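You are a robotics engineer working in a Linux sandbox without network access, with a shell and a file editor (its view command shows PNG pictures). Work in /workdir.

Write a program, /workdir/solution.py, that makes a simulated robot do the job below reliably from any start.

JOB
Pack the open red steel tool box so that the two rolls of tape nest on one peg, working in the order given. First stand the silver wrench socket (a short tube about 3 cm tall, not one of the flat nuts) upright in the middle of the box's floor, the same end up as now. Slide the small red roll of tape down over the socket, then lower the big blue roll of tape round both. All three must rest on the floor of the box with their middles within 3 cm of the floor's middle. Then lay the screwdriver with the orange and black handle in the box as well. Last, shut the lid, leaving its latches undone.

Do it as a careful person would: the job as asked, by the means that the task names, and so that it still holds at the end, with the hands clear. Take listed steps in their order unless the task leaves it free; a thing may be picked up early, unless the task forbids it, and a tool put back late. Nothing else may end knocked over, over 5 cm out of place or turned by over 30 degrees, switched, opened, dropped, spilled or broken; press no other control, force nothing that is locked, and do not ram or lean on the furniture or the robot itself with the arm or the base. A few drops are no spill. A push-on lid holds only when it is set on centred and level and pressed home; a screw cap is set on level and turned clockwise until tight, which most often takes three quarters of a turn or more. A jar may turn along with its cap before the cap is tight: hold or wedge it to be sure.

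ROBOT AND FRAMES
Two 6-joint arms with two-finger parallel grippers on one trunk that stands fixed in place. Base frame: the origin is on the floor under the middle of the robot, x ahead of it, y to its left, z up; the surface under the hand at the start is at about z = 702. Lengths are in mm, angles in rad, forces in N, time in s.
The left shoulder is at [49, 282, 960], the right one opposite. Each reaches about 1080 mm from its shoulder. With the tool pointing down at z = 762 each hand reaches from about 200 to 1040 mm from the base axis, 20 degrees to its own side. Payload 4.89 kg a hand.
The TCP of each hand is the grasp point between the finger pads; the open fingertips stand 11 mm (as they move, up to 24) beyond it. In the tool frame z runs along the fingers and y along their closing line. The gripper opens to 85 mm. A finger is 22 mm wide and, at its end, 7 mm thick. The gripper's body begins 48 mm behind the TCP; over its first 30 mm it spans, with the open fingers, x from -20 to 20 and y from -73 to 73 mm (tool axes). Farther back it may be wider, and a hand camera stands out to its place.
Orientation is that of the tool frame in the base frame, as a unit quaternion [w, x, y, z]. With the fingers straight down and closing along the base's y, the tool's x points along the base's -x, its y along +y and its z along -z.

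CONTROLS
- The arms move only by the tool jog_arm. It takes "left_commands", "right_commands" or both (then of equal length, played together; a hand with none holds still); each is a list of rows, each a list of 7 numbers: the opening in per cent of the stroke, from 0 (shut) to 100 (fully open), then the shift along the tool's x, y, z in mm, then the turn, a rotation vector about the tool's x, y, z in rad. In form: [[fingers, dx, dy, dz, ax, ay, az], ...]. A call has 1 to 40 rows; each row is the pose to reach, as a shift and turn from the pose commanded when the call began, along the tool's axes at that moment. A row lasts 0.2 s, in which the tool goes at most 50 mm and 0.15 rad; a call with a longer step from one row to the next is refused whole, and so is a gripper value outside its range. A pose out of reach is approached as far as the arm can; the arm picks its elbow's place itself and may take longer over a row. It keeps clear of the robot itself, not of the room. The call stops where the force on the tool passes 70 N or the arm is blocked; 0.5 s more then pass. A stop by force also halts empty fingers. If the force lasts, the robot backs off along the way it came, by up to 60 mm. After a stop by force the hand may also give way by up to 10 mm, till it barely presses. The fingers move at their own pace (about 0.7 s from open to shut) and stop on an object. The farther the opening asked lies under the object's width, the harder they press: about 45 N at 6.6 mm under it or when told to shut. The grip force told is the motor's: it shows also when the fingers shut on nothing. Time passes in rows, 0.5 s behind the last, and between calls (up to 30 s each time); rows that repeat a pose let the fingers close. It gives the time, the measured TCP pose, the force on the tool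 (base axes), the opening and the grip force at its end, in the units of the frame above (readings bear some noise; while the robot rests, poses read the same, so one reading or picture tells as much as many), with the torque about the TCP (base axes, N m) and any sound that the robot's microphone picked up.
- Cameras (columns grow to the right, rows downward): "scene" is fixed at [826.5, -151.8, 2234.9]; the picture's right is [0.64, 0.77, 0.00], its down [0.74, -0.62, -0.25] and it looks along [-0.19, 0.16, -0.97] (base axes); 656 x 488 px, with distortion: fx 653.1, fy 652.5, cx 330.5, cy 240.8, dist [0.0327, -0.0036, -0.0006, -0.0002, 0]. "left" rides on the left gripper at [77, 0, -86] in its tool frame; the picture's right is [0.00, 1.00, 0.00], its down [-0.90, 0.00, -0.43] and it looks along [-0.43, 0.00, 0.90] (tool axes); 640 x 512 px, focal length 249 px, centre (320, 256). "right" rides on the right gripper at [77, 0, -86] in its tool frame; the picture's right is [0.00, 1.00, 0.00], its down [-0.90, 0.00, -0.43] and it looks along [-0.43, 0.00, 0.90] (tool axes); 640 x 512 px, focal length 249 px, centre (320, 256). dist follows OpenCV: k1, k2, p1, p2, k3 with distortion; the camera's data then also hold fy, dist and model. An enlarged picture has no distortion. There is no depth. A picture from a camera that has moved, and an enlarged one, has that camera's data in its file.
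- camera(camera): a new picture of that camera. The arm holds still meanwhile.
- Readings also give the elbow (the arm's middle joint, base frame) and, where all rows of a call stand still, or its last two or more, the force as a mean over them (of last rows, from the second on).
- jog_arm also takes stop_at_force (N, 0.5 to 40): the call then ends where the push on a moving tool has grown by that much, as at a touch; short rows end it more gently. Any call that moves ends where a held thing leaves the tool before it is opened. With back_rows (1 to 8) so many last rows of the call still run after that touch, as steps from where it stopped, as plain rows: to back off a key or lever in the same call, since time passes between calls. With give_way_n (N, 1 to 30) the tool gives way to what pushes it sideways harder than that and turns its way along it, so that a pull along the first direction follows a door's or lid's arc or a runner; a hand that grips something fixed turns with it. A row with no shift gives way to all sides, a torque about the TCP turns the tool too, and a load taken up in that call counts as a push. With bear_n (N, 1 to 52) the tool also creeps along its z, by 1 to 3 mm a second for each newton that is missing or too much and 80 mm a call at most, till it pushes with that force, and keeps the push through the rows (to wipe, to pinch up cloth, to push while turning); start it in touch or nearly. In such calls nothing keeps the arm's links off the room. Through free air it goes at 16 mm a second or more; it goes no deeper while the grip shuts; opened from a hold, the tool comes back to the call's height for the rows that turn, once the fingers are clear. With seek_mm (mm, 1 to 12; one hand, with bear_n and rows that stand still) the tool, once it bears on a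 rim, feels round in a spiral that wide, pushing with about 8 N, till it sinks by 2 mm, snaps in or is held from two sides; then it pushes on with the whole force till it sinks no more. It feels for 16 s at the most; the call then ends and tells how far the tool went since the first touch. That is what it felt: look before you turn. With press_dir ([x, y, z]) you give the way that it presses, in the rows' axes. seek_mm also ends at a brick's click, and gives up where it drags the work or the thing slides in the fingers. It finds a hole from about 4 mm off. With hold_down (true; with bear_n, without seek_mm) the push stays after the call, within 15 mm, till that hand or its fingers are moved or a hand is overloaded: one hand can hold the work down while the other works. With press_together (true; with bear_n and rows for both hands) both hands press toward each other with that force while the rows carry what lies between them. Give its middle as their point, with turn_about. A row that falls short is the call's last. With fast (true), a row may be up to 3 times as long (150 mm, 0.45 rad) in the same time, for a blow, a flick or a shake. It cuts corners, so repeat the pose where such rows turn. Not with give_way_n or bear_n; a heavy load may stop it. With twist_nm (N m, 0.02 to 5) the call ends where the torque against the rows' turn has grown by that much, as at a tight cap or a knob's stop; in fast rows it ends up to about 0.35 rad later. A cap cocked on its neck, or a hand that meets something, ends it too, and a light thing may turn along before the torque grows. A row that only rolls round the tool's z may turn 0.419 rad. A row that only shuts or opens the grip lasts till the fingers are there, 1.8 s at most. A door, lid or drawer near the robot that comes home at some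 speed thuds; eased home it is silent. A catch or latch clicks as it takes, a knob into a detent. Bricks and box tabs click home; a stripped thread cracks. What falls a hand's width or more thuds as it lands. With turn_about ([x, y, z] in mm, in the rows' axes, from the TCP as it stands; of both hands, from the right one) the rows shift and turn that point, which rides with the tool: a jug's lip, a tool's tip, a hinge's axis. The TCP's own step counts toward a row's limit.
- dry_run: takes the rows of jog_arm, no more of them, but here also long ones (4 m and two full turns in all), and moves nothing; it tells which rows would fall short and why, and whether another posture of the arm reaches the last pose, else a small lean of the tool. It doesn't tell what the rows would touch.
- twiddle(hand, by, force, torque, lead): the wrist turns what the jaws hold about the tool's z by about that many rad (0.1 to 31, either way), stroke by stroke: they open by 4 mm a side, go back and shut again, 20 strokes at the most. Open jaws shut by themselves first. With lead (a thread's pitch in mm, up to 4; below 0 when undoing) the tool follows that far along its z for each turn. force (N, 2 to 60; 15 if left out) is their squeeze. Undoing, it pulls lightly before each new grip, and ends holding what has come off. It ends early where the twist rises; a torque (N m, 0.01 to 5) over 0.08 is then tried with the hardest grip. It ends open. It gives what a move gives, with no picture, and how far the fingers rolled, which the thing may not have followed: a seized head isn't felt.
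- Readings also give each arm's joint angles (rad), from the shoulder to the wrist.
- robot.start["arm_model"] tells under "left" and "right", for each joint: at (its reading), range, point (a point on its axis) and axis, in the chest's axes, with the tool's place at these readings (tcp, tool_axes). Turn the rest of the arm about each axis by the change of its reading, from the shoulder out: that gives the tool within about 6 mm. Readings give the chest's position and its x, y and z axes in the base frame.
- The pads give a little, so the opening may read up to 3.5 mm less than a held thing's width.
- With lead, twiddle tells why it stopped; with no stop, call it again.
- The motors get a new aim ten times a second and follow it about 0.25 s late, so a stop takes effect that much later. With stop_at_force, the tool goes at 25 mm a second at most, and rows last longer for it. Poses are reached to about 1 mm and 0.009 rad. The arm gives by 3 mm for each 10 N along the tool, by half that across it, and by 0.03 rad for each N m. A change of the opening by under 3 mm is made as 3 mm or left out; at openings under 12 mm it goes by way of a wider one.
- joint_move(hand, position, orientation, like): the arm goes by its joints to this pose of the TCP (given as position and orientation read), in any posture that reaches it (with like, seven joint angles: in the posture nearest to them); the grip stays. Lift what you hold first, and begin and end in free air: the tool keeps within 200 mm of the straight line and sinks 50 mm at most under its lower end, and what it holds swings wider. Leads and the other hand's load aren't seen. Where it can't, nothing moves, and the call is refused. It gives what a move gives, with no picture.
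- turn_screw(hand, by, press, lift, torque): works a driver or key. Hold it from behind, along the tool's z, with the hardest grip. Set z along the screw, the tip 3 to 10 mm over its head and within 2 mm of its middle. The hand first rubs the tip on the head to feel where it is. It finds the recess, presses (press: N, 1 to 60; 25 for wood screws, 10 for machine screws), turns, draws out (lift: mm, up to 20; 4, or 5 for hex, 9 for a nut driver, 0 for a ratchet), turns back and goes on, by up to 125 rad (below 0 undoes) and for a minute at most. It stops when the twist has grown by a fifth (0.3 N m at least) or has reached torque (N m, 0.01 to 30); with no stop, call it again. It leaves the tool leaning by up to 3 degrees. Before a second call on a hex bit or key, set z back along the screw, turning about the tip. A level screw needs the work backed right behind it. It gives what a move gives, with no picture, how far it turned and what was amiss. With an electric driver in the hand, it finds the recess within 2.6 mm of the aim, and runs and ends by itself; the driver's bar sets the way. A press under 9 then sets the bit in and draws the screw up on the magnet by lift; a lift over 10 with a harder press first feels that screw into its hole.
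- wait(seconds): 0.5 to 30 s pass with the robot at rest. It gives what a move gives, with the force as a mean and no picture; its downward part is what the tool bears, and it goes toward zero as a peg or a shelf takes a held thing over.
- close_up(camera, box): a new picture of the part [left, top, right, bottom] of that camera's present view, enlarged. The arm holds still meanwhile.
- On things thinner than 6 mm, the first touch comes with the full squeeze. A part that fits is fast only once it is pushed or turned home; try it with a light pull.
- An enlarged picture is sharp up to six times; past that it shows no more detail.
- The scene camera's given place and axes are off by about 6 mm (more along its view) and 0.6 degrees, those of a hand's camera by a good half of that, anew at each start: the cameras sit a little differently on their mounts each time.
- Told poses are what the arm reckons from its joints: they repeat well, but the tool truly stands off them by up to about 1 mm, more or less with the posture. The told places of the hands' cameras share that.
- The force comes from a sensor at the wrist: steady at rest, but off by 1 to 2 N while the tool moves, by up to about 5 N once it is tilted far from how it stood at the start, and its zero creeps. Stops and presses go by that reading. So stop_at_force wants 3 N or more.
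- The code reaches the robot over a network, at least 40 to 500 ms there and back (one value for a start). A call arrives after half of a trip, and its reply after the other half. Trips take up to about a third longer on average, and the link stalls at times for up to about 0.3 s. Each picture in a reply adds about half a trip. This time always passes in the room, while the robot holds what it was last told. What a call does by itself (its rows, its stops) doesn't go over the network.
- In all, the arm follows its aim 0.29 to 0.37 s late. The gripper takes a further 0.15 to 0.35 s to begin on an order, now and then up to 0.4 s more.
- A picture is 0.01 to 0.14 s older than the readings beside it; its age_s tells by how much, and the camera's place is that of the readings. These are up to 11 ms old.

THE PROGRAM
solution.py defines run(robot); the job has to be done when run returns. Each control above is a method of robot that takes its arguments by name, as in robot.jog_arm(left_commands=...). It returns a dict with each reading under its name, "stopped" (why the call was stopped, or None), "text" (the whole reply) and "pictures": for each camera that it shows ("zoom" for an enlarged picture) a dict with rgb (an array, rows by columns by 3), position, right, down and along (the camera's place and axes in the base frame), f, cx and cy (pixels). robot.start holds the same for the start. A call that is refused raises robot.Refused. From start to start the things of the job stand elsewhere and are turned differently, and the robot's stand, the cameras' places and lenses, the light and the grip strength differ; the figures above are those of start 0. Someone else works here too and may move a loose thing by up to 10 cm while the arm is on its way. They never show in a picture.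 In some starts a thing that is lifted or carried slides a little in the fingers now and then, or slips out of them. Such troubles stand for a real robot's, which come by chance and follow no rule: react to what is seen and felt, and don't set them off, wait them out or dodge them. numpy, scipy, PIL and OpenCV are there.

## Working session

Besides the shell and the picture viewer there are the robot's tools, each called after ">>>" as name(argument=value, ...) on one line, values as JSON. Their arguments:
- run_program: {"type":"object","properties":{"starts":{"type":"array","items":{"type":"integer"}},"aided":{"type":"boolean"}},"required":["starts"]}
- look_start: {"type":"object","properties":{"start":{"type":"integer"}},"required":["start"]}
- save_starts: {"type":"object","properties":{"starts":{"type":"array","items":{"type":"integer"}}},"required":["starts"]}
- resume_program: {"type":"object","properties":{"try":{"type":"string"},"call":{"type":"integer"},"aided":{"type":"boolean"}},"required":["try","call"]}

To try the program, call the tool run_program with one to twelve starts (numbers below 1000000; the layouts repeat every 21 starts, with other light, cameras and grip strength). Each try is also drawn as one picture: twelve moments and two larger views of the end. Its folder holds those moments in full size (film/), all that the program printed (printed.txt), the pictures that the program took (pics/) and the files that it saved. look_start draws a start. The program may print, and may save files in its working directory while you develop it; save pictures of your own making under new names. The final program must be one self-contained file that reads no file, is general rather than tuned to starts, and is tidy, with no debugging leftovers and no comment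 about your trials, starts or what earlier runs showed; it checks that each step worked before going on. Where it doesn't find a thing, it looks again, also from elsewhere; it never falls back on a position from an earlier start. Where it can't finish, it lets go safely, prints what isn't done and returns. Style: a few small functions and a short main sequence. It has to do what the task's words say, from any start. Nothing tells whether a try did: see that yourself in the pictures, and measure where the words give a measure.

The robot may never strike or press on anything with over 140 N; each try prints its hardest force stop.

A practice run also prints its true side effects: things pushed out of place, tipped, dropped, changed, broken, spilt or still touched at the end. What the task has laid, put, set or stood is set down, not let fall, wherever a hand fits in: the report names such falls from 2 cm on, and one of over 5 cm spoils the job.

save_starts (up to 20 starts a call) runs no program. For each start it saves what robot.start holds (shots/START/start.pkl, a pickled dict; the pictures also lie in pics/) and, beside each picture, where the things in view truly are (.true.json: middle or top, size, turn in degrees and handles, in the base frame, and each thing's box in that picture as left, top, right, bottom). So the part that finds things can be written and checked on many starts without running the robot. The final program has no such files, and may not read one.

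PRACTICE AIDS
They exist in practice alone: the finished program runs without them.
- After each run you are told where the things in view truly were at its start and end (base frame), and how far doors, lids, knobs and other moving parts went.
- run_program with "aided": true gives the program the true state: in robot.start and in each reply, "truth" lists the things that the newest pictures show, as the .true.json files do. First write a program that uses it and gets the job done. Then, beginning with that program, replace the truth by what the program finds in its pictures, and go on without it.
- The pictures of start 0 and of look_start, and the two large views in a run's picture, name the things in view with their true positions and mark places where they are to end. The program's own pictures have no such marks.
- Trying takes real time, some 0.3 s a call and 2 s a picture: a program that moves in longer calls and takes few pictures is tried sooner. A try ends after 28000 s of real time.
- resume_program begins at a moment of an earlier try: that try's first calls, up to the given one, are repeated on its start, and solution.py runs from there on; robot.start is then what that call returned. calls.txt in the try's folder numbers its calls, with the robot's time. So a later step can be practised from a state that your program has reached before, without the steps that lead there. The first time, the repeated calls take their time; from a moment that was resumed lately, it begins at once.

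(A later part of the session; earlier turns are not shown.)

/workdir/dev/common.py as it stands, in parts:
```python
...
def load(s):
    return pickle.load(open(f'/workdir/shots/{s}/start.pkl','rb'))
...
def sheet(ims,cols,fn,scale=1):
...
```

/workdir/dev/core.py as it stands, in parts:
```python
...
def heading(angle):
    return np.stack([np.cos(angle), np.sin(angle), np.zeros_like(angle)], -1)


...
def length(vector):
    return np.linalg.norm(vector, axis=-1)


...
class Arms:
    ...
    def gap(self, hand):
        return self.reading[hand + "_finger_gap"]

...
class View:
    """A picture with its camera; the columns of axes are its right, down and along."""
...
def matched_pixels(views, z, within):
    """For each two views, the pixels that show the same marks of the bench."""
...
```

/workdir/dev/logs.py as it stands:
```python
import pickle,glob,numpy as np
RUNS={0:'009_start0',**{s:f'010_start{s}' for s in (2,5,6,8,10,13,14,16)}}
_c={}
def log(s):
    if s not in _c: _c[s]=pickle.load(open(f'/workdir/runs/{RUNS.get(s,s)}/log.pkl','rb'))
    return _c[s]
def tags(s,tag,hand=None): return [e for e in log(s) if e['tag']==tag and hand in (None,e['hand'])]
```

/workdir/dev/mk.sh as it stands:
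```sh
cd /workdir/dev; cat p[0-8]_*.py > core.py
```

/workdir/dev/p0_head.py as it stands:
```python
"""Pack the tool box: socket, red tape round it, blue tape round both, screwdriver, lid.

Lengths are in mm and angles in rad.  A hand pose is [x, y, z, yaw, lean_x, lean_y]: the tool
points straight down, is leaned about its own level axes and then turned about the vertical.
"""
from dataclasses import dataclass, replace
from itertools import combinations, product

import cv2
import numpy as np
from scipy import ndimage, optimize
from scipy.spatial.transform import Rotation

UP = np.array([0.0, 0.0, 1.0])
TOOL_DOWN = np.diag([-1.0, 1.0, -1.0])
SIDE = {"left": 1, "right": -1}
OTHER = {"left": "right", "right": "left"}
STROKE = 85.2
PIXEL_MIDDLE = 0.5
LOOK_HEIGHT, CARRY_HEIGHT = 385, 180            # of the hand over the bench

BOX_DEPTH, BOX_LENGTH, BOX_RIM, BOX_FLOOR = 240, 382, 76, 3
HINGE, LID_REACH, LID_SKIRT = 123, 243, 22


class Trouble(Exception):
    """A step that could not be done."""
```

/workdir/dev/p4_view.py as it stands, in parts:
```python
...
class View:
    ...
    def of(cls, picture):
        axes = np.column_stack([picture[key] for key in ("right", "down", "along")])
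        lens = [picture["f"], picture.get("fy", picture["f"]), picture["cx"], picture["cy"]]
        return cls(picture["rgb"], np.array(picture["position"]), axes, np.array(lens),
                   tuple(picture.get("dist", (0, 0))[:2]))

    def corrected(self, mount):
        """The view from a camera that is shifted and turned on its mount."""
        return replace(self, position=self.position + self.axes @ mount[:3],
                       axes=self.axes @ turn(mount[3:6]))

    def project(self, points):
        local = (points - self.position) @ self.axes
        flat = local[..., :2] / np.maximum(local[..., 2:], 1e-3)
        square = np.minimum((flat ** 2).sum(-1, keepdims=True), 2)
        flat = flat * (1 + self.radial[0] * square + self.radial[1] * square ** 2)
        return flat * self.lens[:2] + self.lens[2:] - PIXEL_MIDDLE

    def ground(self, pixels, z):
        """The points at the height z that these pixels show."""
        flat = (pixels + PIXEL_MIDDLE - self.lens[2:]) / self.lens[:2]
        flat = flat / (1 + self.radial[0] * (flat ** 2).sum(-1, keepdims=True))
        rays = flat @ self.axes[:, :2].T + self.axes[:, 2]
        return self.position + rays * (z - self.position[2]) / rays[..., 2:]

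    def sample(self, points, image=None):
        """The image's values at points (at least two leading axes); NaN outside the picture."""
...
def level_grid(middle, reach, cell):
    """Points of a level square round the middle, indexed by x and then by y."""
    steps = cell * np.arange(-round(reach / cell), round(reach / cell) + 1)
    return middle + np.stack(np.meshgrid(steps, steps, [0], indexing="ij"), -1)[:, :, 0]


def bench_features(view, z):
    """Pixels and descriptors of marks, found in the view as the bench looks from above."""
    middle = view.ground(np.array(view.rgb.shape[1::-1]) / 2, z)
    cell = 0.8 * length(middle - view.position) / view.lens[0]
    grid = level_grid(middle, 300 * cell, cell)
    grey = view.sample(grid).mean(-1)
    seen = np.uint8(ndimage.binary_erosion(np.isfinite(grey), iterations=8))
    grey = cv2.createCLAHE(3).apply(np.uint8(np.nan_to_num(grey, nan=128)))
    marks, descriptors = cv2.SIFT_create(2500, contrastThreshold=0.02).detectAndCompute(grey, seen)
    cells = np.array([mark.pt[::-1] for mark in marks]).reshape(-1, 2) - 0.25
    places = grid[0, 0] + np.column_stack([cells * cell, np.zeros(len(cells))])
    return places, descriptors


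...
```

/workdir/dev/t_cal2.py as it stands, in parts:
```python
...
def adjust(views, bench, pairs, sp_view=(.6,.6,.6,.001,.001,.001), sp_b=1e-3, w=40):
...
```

```bash
cd /workdir/dev; cat > t_cal3.py <<'E'
from t_cal2 import *
for s in (0,5,14,16):
    for h in ('left','right'):
      E=[e for e in log(s) if e['hand']==h and (e['tag'] in('calib',) or e['tag'].startswith('look'))][:13]
      if len(E)<9: continue
      for pm in (0,.5,1):
        core.PIXEL_MIDDLE=pm
        V=[View.of(e['P']) for e in E]; pairs=matched_pixels(V,702.,20)
        u,r=adjust(V,702.,pairs,sp_b=5); d=length(r)
        print(s,h,pm,len(V),u[:3],np.degrees(u[3:6]),np.median(d).round(2),'view rms',np.sqrt((u[7:].reshape(-1,6)**2).mean(0))*[1,1,1,57,57,57],'bench',u[6].round(1))
E
python t_cal3.py
```

```text
0 left 0 13 [ 0.07 -0.73 -2.25] [-0.03  0.17 -0.07] 0.39 view rms [0.24 0.14 0.13 0.01 0.02 0.01] bench 2.1
0 left 0.5 13 [-0.45 -1.58 -1.27] [-0.01  0.16 -0.05] 0.38 view rms [0.11 0.13 0.13 0.01 0.01 0.01] bench 0.9
0 left 1 13 [-0.91 -2.39 -0.27] [ 0.01  0.14 -0.02] 0.39 view rms [0.21 0.21 0.19 0.01 0.01 0.01] bench -0.3
5 left 0 13 [0.19 2.98 0.06] [-0.03 -0.02 -0.27] 0.21 view rms [0.31 0.17 0.11 0.01 0.02 0.02] bench 2.1
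5 left 0.5 13 [-0.27  2.1   1.25] [-0.   -0.04 -0.26] 0.2 view rms [0.15 0.08 0.12 0.02 0.02 0.01] bench 0.7
5 left 1 13 [-0.71  1.21  2.48] [ 0.02 -0.06 -0.25] 0.21 view rms [0.29 0.19 0.18 0.02 0.01 0.01] bench -0.8
5 right 0 9 [0.53 1.21 5.51] [-0.22 -0.23  0.21] 0.24 view rms [0.35 0.2  0.12 0.02 0.01 0.01] bench 1.1
5 right 0.5 9 [-0.08  0.44  6.24] [-0.19 -0.24  0.19] 0.23 view rms [0.16 0.07 0.11 0.01 0.01 0.01] bench 0.2
5 right 1 9 [-0.69 -0.27  6.95] [-0.16 -0.24  0.17] 0.24 view rms [0.29 0.28 0.2  0.02 0.03 0.01] bench -0.7
14 left 0 13 [2.36 4.03 3.47] [0.13 0.1  0.03] 0.26 view rms [0.37 0.19 0.24 0.02 0.02 0.02] bench 3.5
14 left 0.5 13 [1.93 3.28 4.43] [0.16 0.08 0.04] 0.25 view rms [0.22 0.18 0.22 0.03 0.02 0.02] bench 2.3
14 left 1 13 [1.51 2.53 5.35] [0.18 0.06 0.05] 0.26 view rms [0.28 0.28 0.22 0.03 0.03 0.02] bench 1.2
14 right 0 13 [  3.15  -0.32 -14.51] [0.3  0.08 0.11] 0.23 view rms [0.25 0.22 0.22 0.01 0.02 0.01] bench 2.2
14 right 0.5 13 [  2.67  -1.12 -13.48] [0.33 0.06 0.11] 0.22 view rms [0.11 0.11 0.13 0.01 0.01 0.01] bench 0.9
14 right 1 13 [  2.17  -1.88 -12.61] [0.36 0.05 0.11] 0.23 view rms [0.29 0.21 0.14 0.02 0.02 0.01] bench -0.2
16 left 0 13 [1.68 0.09 3.25] [-0.01  0.22 -0.52] 0.24 view rms [0.31 0.29 0.23 0.02 0.02 0.02] bench 2.2
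16 left 0.5 13 [ 1.27 -0.62  4.08] [ 0.02  0.2  -0.51] 0.24 view rms [0.17 0.19 0.14 0.01 0.02 0.02] bench 1.1
16 left 1 13 [ 0.85 -1.28  4.68] [ 0.04  0.18 -0.49] 0.24 view rms [0.25 0.23 0.14 0.01 0.03 0.01] bench 0.1
16 right 0 9 [-1.77 -0.19 -1.14] [-0.18 -0.39  0.12] 0.32 view rms [0.25 0.26 0.31 0.03 0.01 0.02] bench 1.0
16 right 0.5 9 [-2.27 -0.95 -0.28] [-0.15 -0.41  0.13] 0.32 view rms [0.11 0.14 0.22 0.02 0.02 0.01] bench 0.0
16 right 1 9 [-2.77 -1.59  0.35] [-0.11 -0.44  0.15] 0.33 view rms [0.25 0.2  0.2  0.01 0.03 0.01] bench -0.7
```

```bash
cd /workdir/dev; python - <<'E'
import re
s=open('p4_view.py').read()
a=s.index('def bench_features')
s=s[:a]+'''def bench_marks(view):
    """Places and descriptors of the marks on the bench, found as it looks from above."""
    middle = view.ground(np.array(view.rgb.shape[1::-1]) / 2, BENCH)
    cell = 0.8 * length(middle - view.position) / view.lens[0]
    grid = level_grid(middle, 300 * cell, cell)
    grey = view.sample(grid).mean(-1)
    seen = np.uint8(ndimage.binary_erosion(np.isfinite(grey), iterations=8))
    grey = cv2.createCLAHE(3).apply(np.uint8(np.nan_to_num(grey, nan=128)))
    marks, descriptors = cv2.SIFT_create(2500, contrastThreshold=0.02).detectAndCompute(grey, seen)
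    places = [grid[0, 0] + cell * np.array([v - 0.25, u - 0.25, 0]) for u, v in (m.pt for m in marks)]
    return np.array(places), descriptors


def mount_error(views):
    """The camera's shift and turn on its mount that make the views agree about the bench."""
    pairs = []
    for (one, (a, looks_a)), (two, (b, looks_b)) in combinations(
            [(view, bench_marks(view)) for view in views], 2):
        if min(len(a), len(b)) > 2:
            best = [(m.queryIdx, m.trainIdx)
                    for m, n in cv2.BFMatcher().knnMatch(looks_a, looks_b, 2)
                    if m.distance < 0.8 * n.distance and length(a[m.queryIdx] - b[m.trainIdx]) < 35]
            i, j = np.array(best, int).reshape(-1, 2).T
            pairs.append((one, one.project(a[i]), two, two.project(b[j])))
    mount, spread = np.zeros(6), np.array([3, 3, 5, 0.006, 0.006, 0.006])

    def misfit(mount):
        gaps = [one.corrected(mount).ground(p, BENCH) - two.corrected(mount).ground(q, BENCH)
                for one, p, two, q in pairs]
        return np.concatenate([mount / spread, *(gap[:, :2].ravel() for gap in gaps)])

    for scale in (4, 1.5, 0.7):
        mount = optimize.least_squares(misfit, mount, loss="cauchy", f_scale=scale, x_scale=spread).x
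    return mount


'''
s=s.replace(' - PIXEL_MIDDLE',' - 0.5').replace('+ PIXEL_MIDDLE','+ 0.5')
open('p4_view.py','w').write(s)
s=open('p0_head.py').read().replace('PIXEL_MIDDLE = 0.5\n','BENCH = 702.0\n'); open('p0_head.py','w').write(s)
E
sh mk.sh
cat > t_cal.py <<'E'
import time,core,pickle
from logs import *; from core import *
np.set_printoptions(precision=2,suppress=True,linewidth=200)
M0=pickle.load(open('mounts.pkl','rb')); M={}
for s in RUNS:
  for h in ('left','right'):
    V=[View.of(e['P']) for e in tags(s,'calib',h)]
    m=mount_error(V); M[s,h]=m; d=m-M0[s,h]
    print(s,h,d[:3],np.degrees(d[3:]))
pickle.dump(M,open('mounts.pkl','wb'))
E
python t_cal.py | head -8
cat >> logs.py <<'E'
def views(s,tag,group=None):
    import core
    M=pickle.load(open('/workdir/dev/mounts.pkl','rb')); E=tags(s,tag)
    if group is not None: E=E[4*group:4*group+4] if group>=0 else E[-4:]
    return [core.View.of(e['P']).corrected(M[s,e['hand']]) if 'dist' not in e['P'] else core.View.of(e['P']) for e in E],E
def u8(a): return np.uint8(np.clip(np.nan_to_num(a),0,255))[::-1,::-1].copy()
def tc(e,name): return np.r_[e['truth'][name]['centre'][:2],702.]
E
python -c "
from logs import *; from common import sheet; from core import *
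ims=[]
for s in RUNS:
    V,E=views(s,'look socket',0); g=level_grid(tc(E[0],'socket'),45,.45)
    S=np.array([v.sample(g) for v in V]); ims+=[u8(x) for x in S]+[u8(np.median(S,0))]
    V,E=views(s,'check socket',0)
    if V:
      g=level_grid(tc(E[0],'socket')+3*UP,45,.45); S=np.array([v.sample(g) for v in V]); ims+=[u8(x) for x in S]
    else: ims+=[ims[-1]*0]*4
sheet(ims,9,'a.png')
"
```

```text
0 left [-0.12  0.08 -0.02] [0.01 0.01 0.  ]
0 right [-0.11  0.15 -0.25] [ 0.01  0.02 -0.02]
2 left [ 0.22  0.12 -0.32] [-0.   -0.02  0.05]
2 right [ 0.01  0.15 -0.29] [ 0.01 -0.01  0.03]
5 left [-0.39  0.37 -0.56] [ 0.02  0.04 -0.01]
5 right [-0.04  0.   -0.23] [-0.01  0.    0.02]
6 left [-0.15 -0.01 -0.34] [-0.    0.03 -0.04]
6 right [-0.1  -0.1   0.09] [-0.    0.   -0.01]
```

View /workdir/dev/a.png

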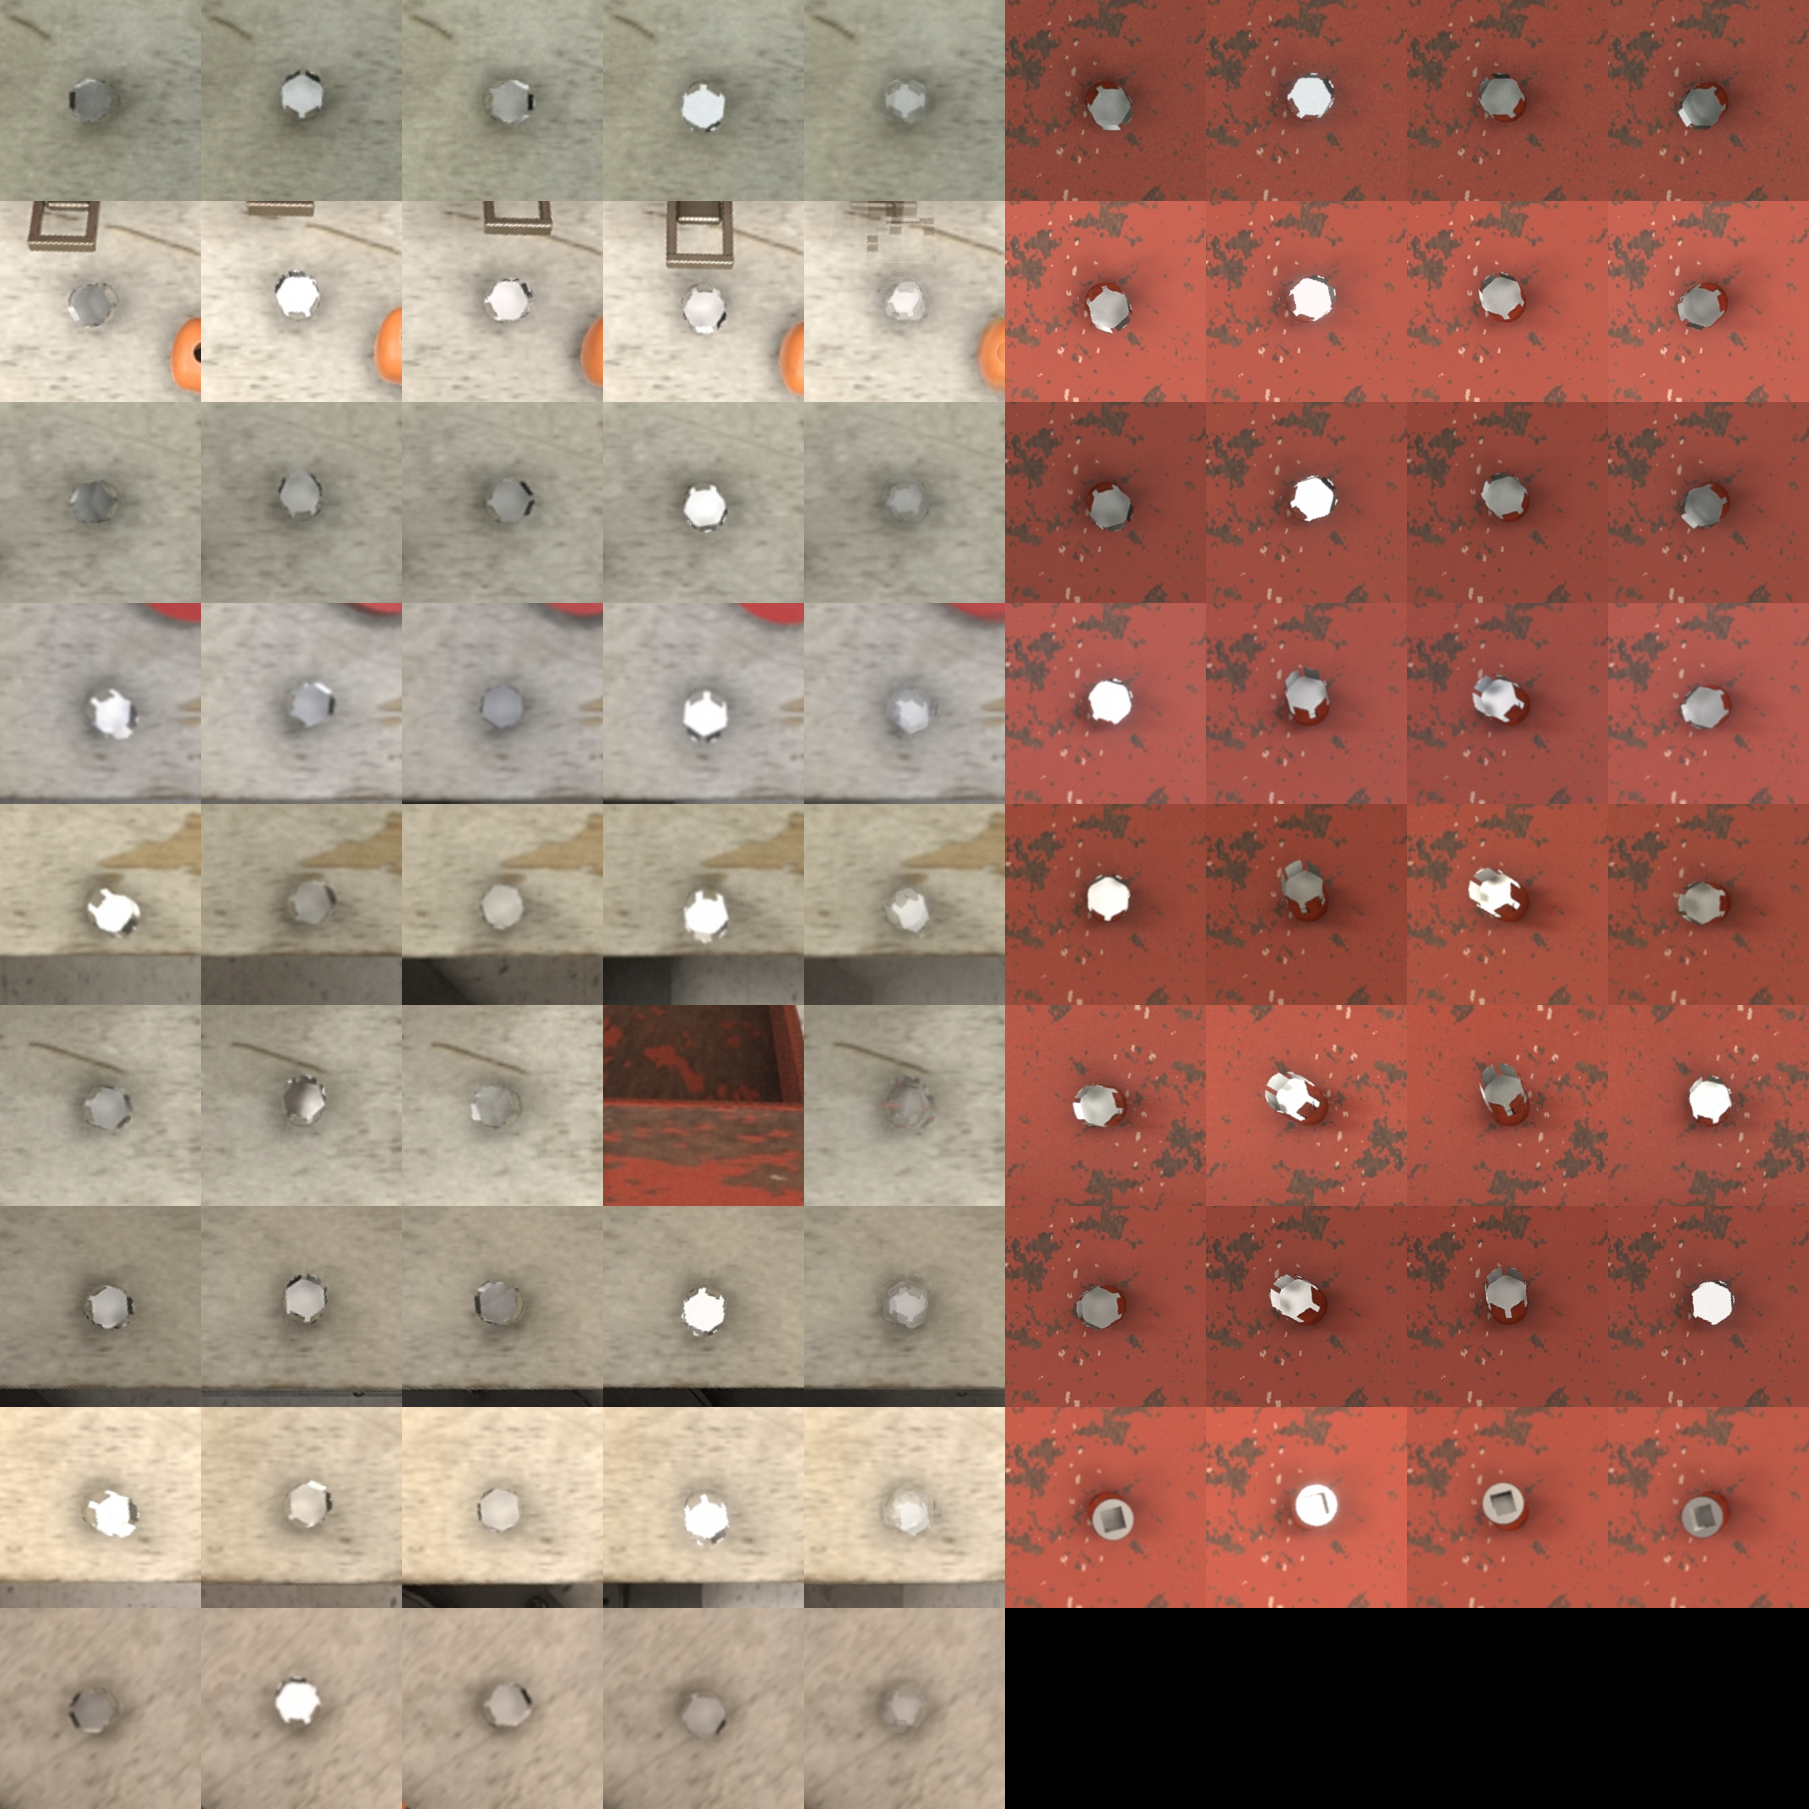

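```bash
cd /workdir/dev; python -c "
from logs import *; from common import sheet; from core import *
ims=[]
for s in RUNS:
    for t in ('pre socket','gripped socket','held socket','placed socket'):
        E=tags(s,t)
        ims.append(cv2.resize(E[-1]['P']['rgb'][230:430,200:440],None,fx=1,fy=1) if E else ims[-1]*0)
sheet(ims,8,'a.png')
ims=[]
for s in (5,10,14):
    for n in ('red tape','blue tape','screwdriver'):
      for t in ('pre ','held '):
        ims.append(tags(s,t+n)[-1]['P']['rgb'])
sheet(ims,6,'b.png',.5)
"
```

```text
(no output)
```

View /workdir/dev/a.png

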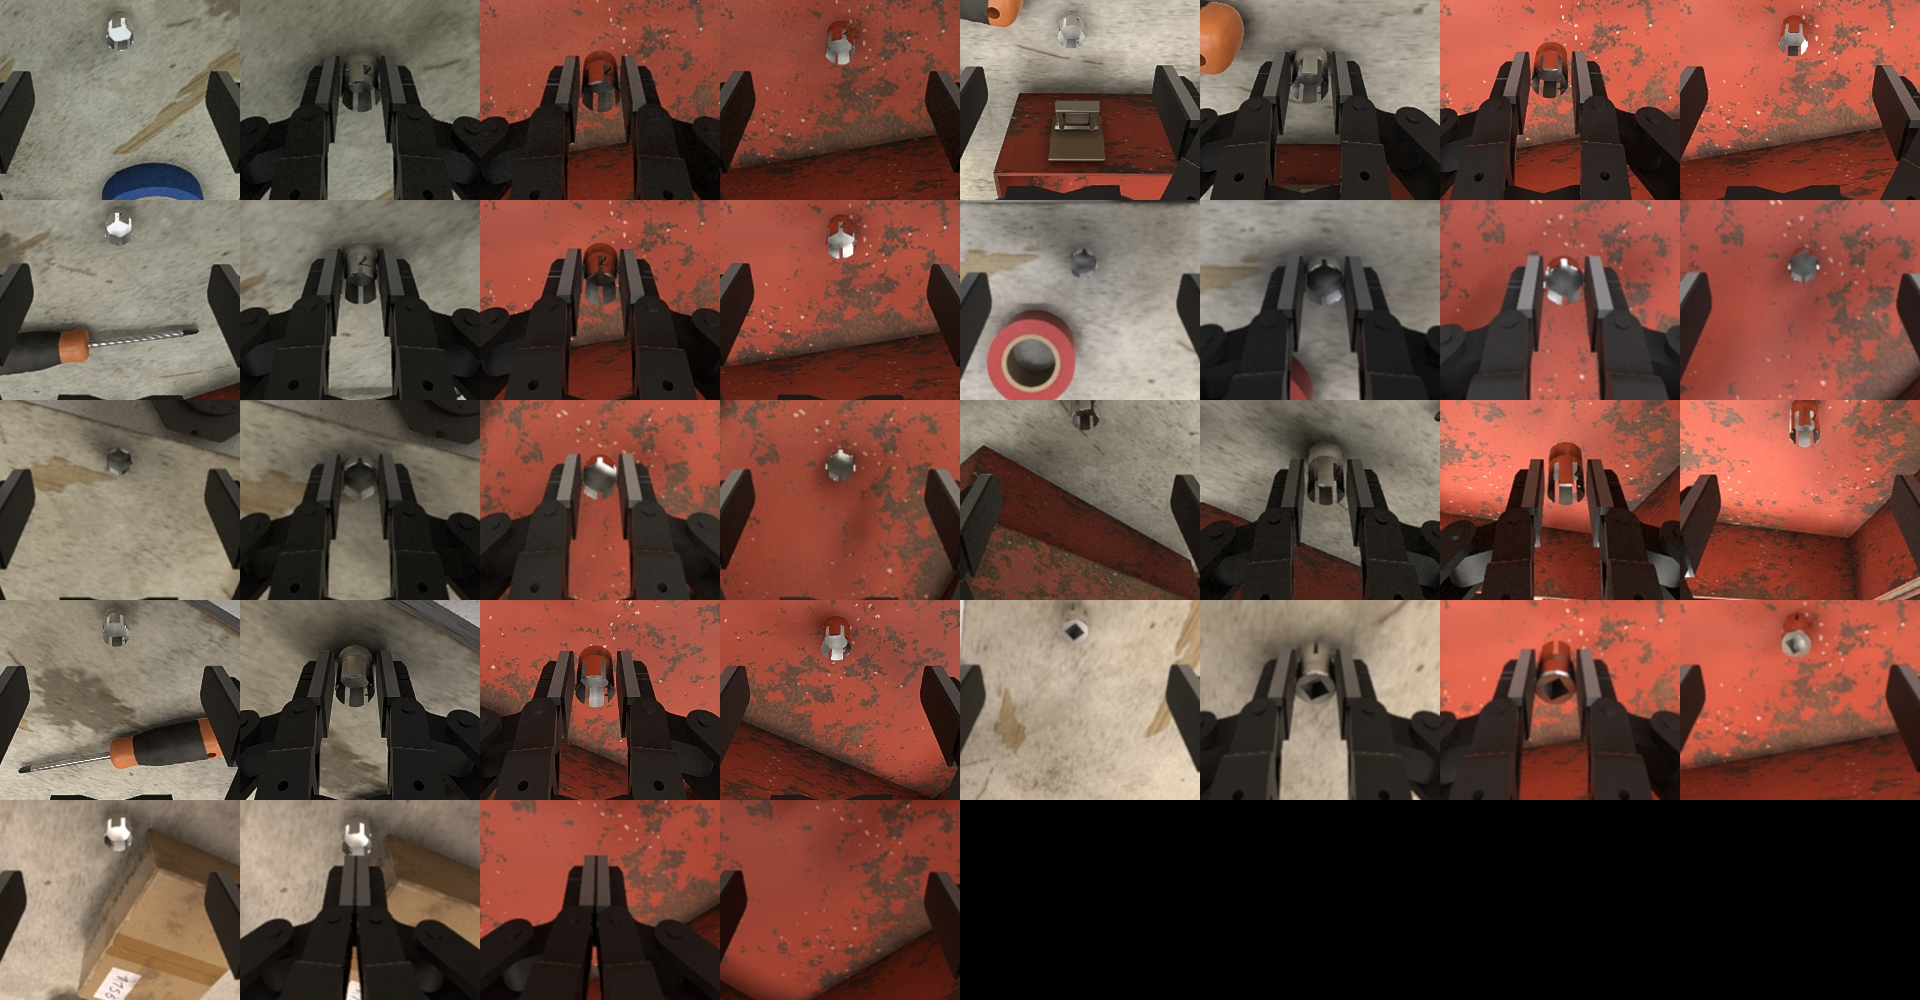

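View /workdir/dev/b.png

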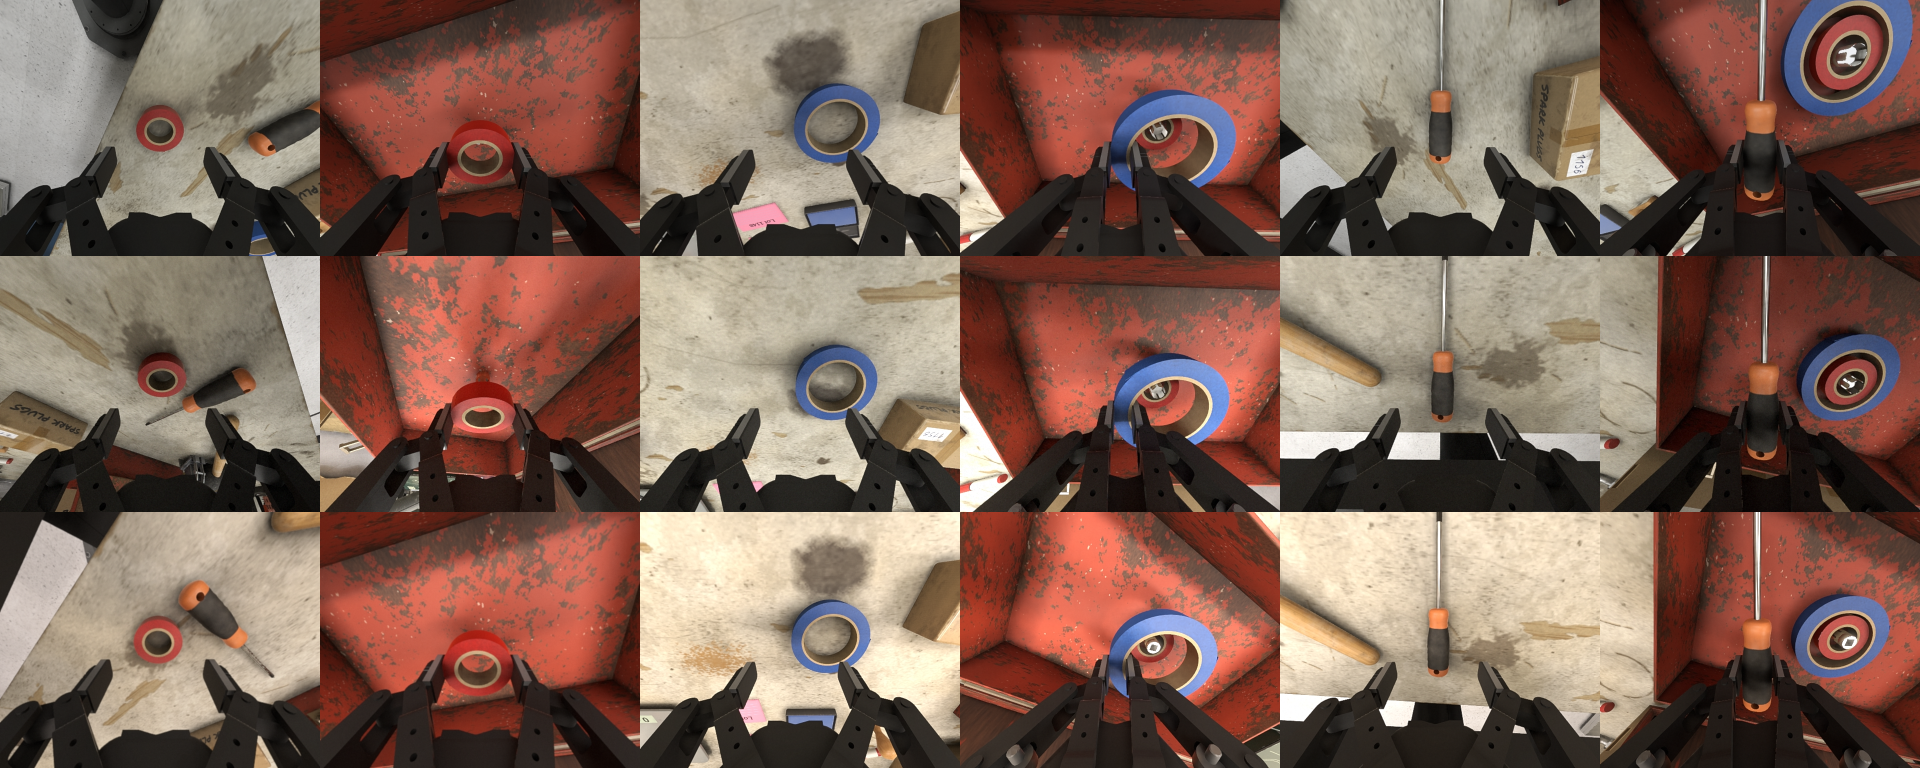

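```bash
cd /workdir/dev; python -c "
from logs import *; from common import sheet,grid; from core import *
ims=[]
for s in RUNS:
  for t in ('look screwdriver','check screwdriver'):
    V,E=views(s,t,-1); T=E[0]['truth']['cross screwdriver']; y=np.radians(T['yaw']); c=np.r_[T['centre'][:2],T['centre'][2]+5]-52*heading(y)
    u,v=np.meshgrid(np.arange(-80,170,.5),np.arange(-30,30,.5)); g=c+u[...,None]*heading(y)+v[...,None]*heading(y+np.pi/2)
    im=np.uint8(np.nan_to_num(np.nanmean([w.sample(g) for w in V],0)))
    for x in range(-60,170,20): cv2.line(im,(2*(x+80),0),(2*(x+80),8 if x else 20),(0,0,255))
    for x in range(-20,21,10): cv2.line(im,(0,2*(x+30)),(8,2*(x+30)),(0,0,255))
    ims.append(im)
sheet(ims,2,'a.png',1.3)
"
```

```text
(no output)
```

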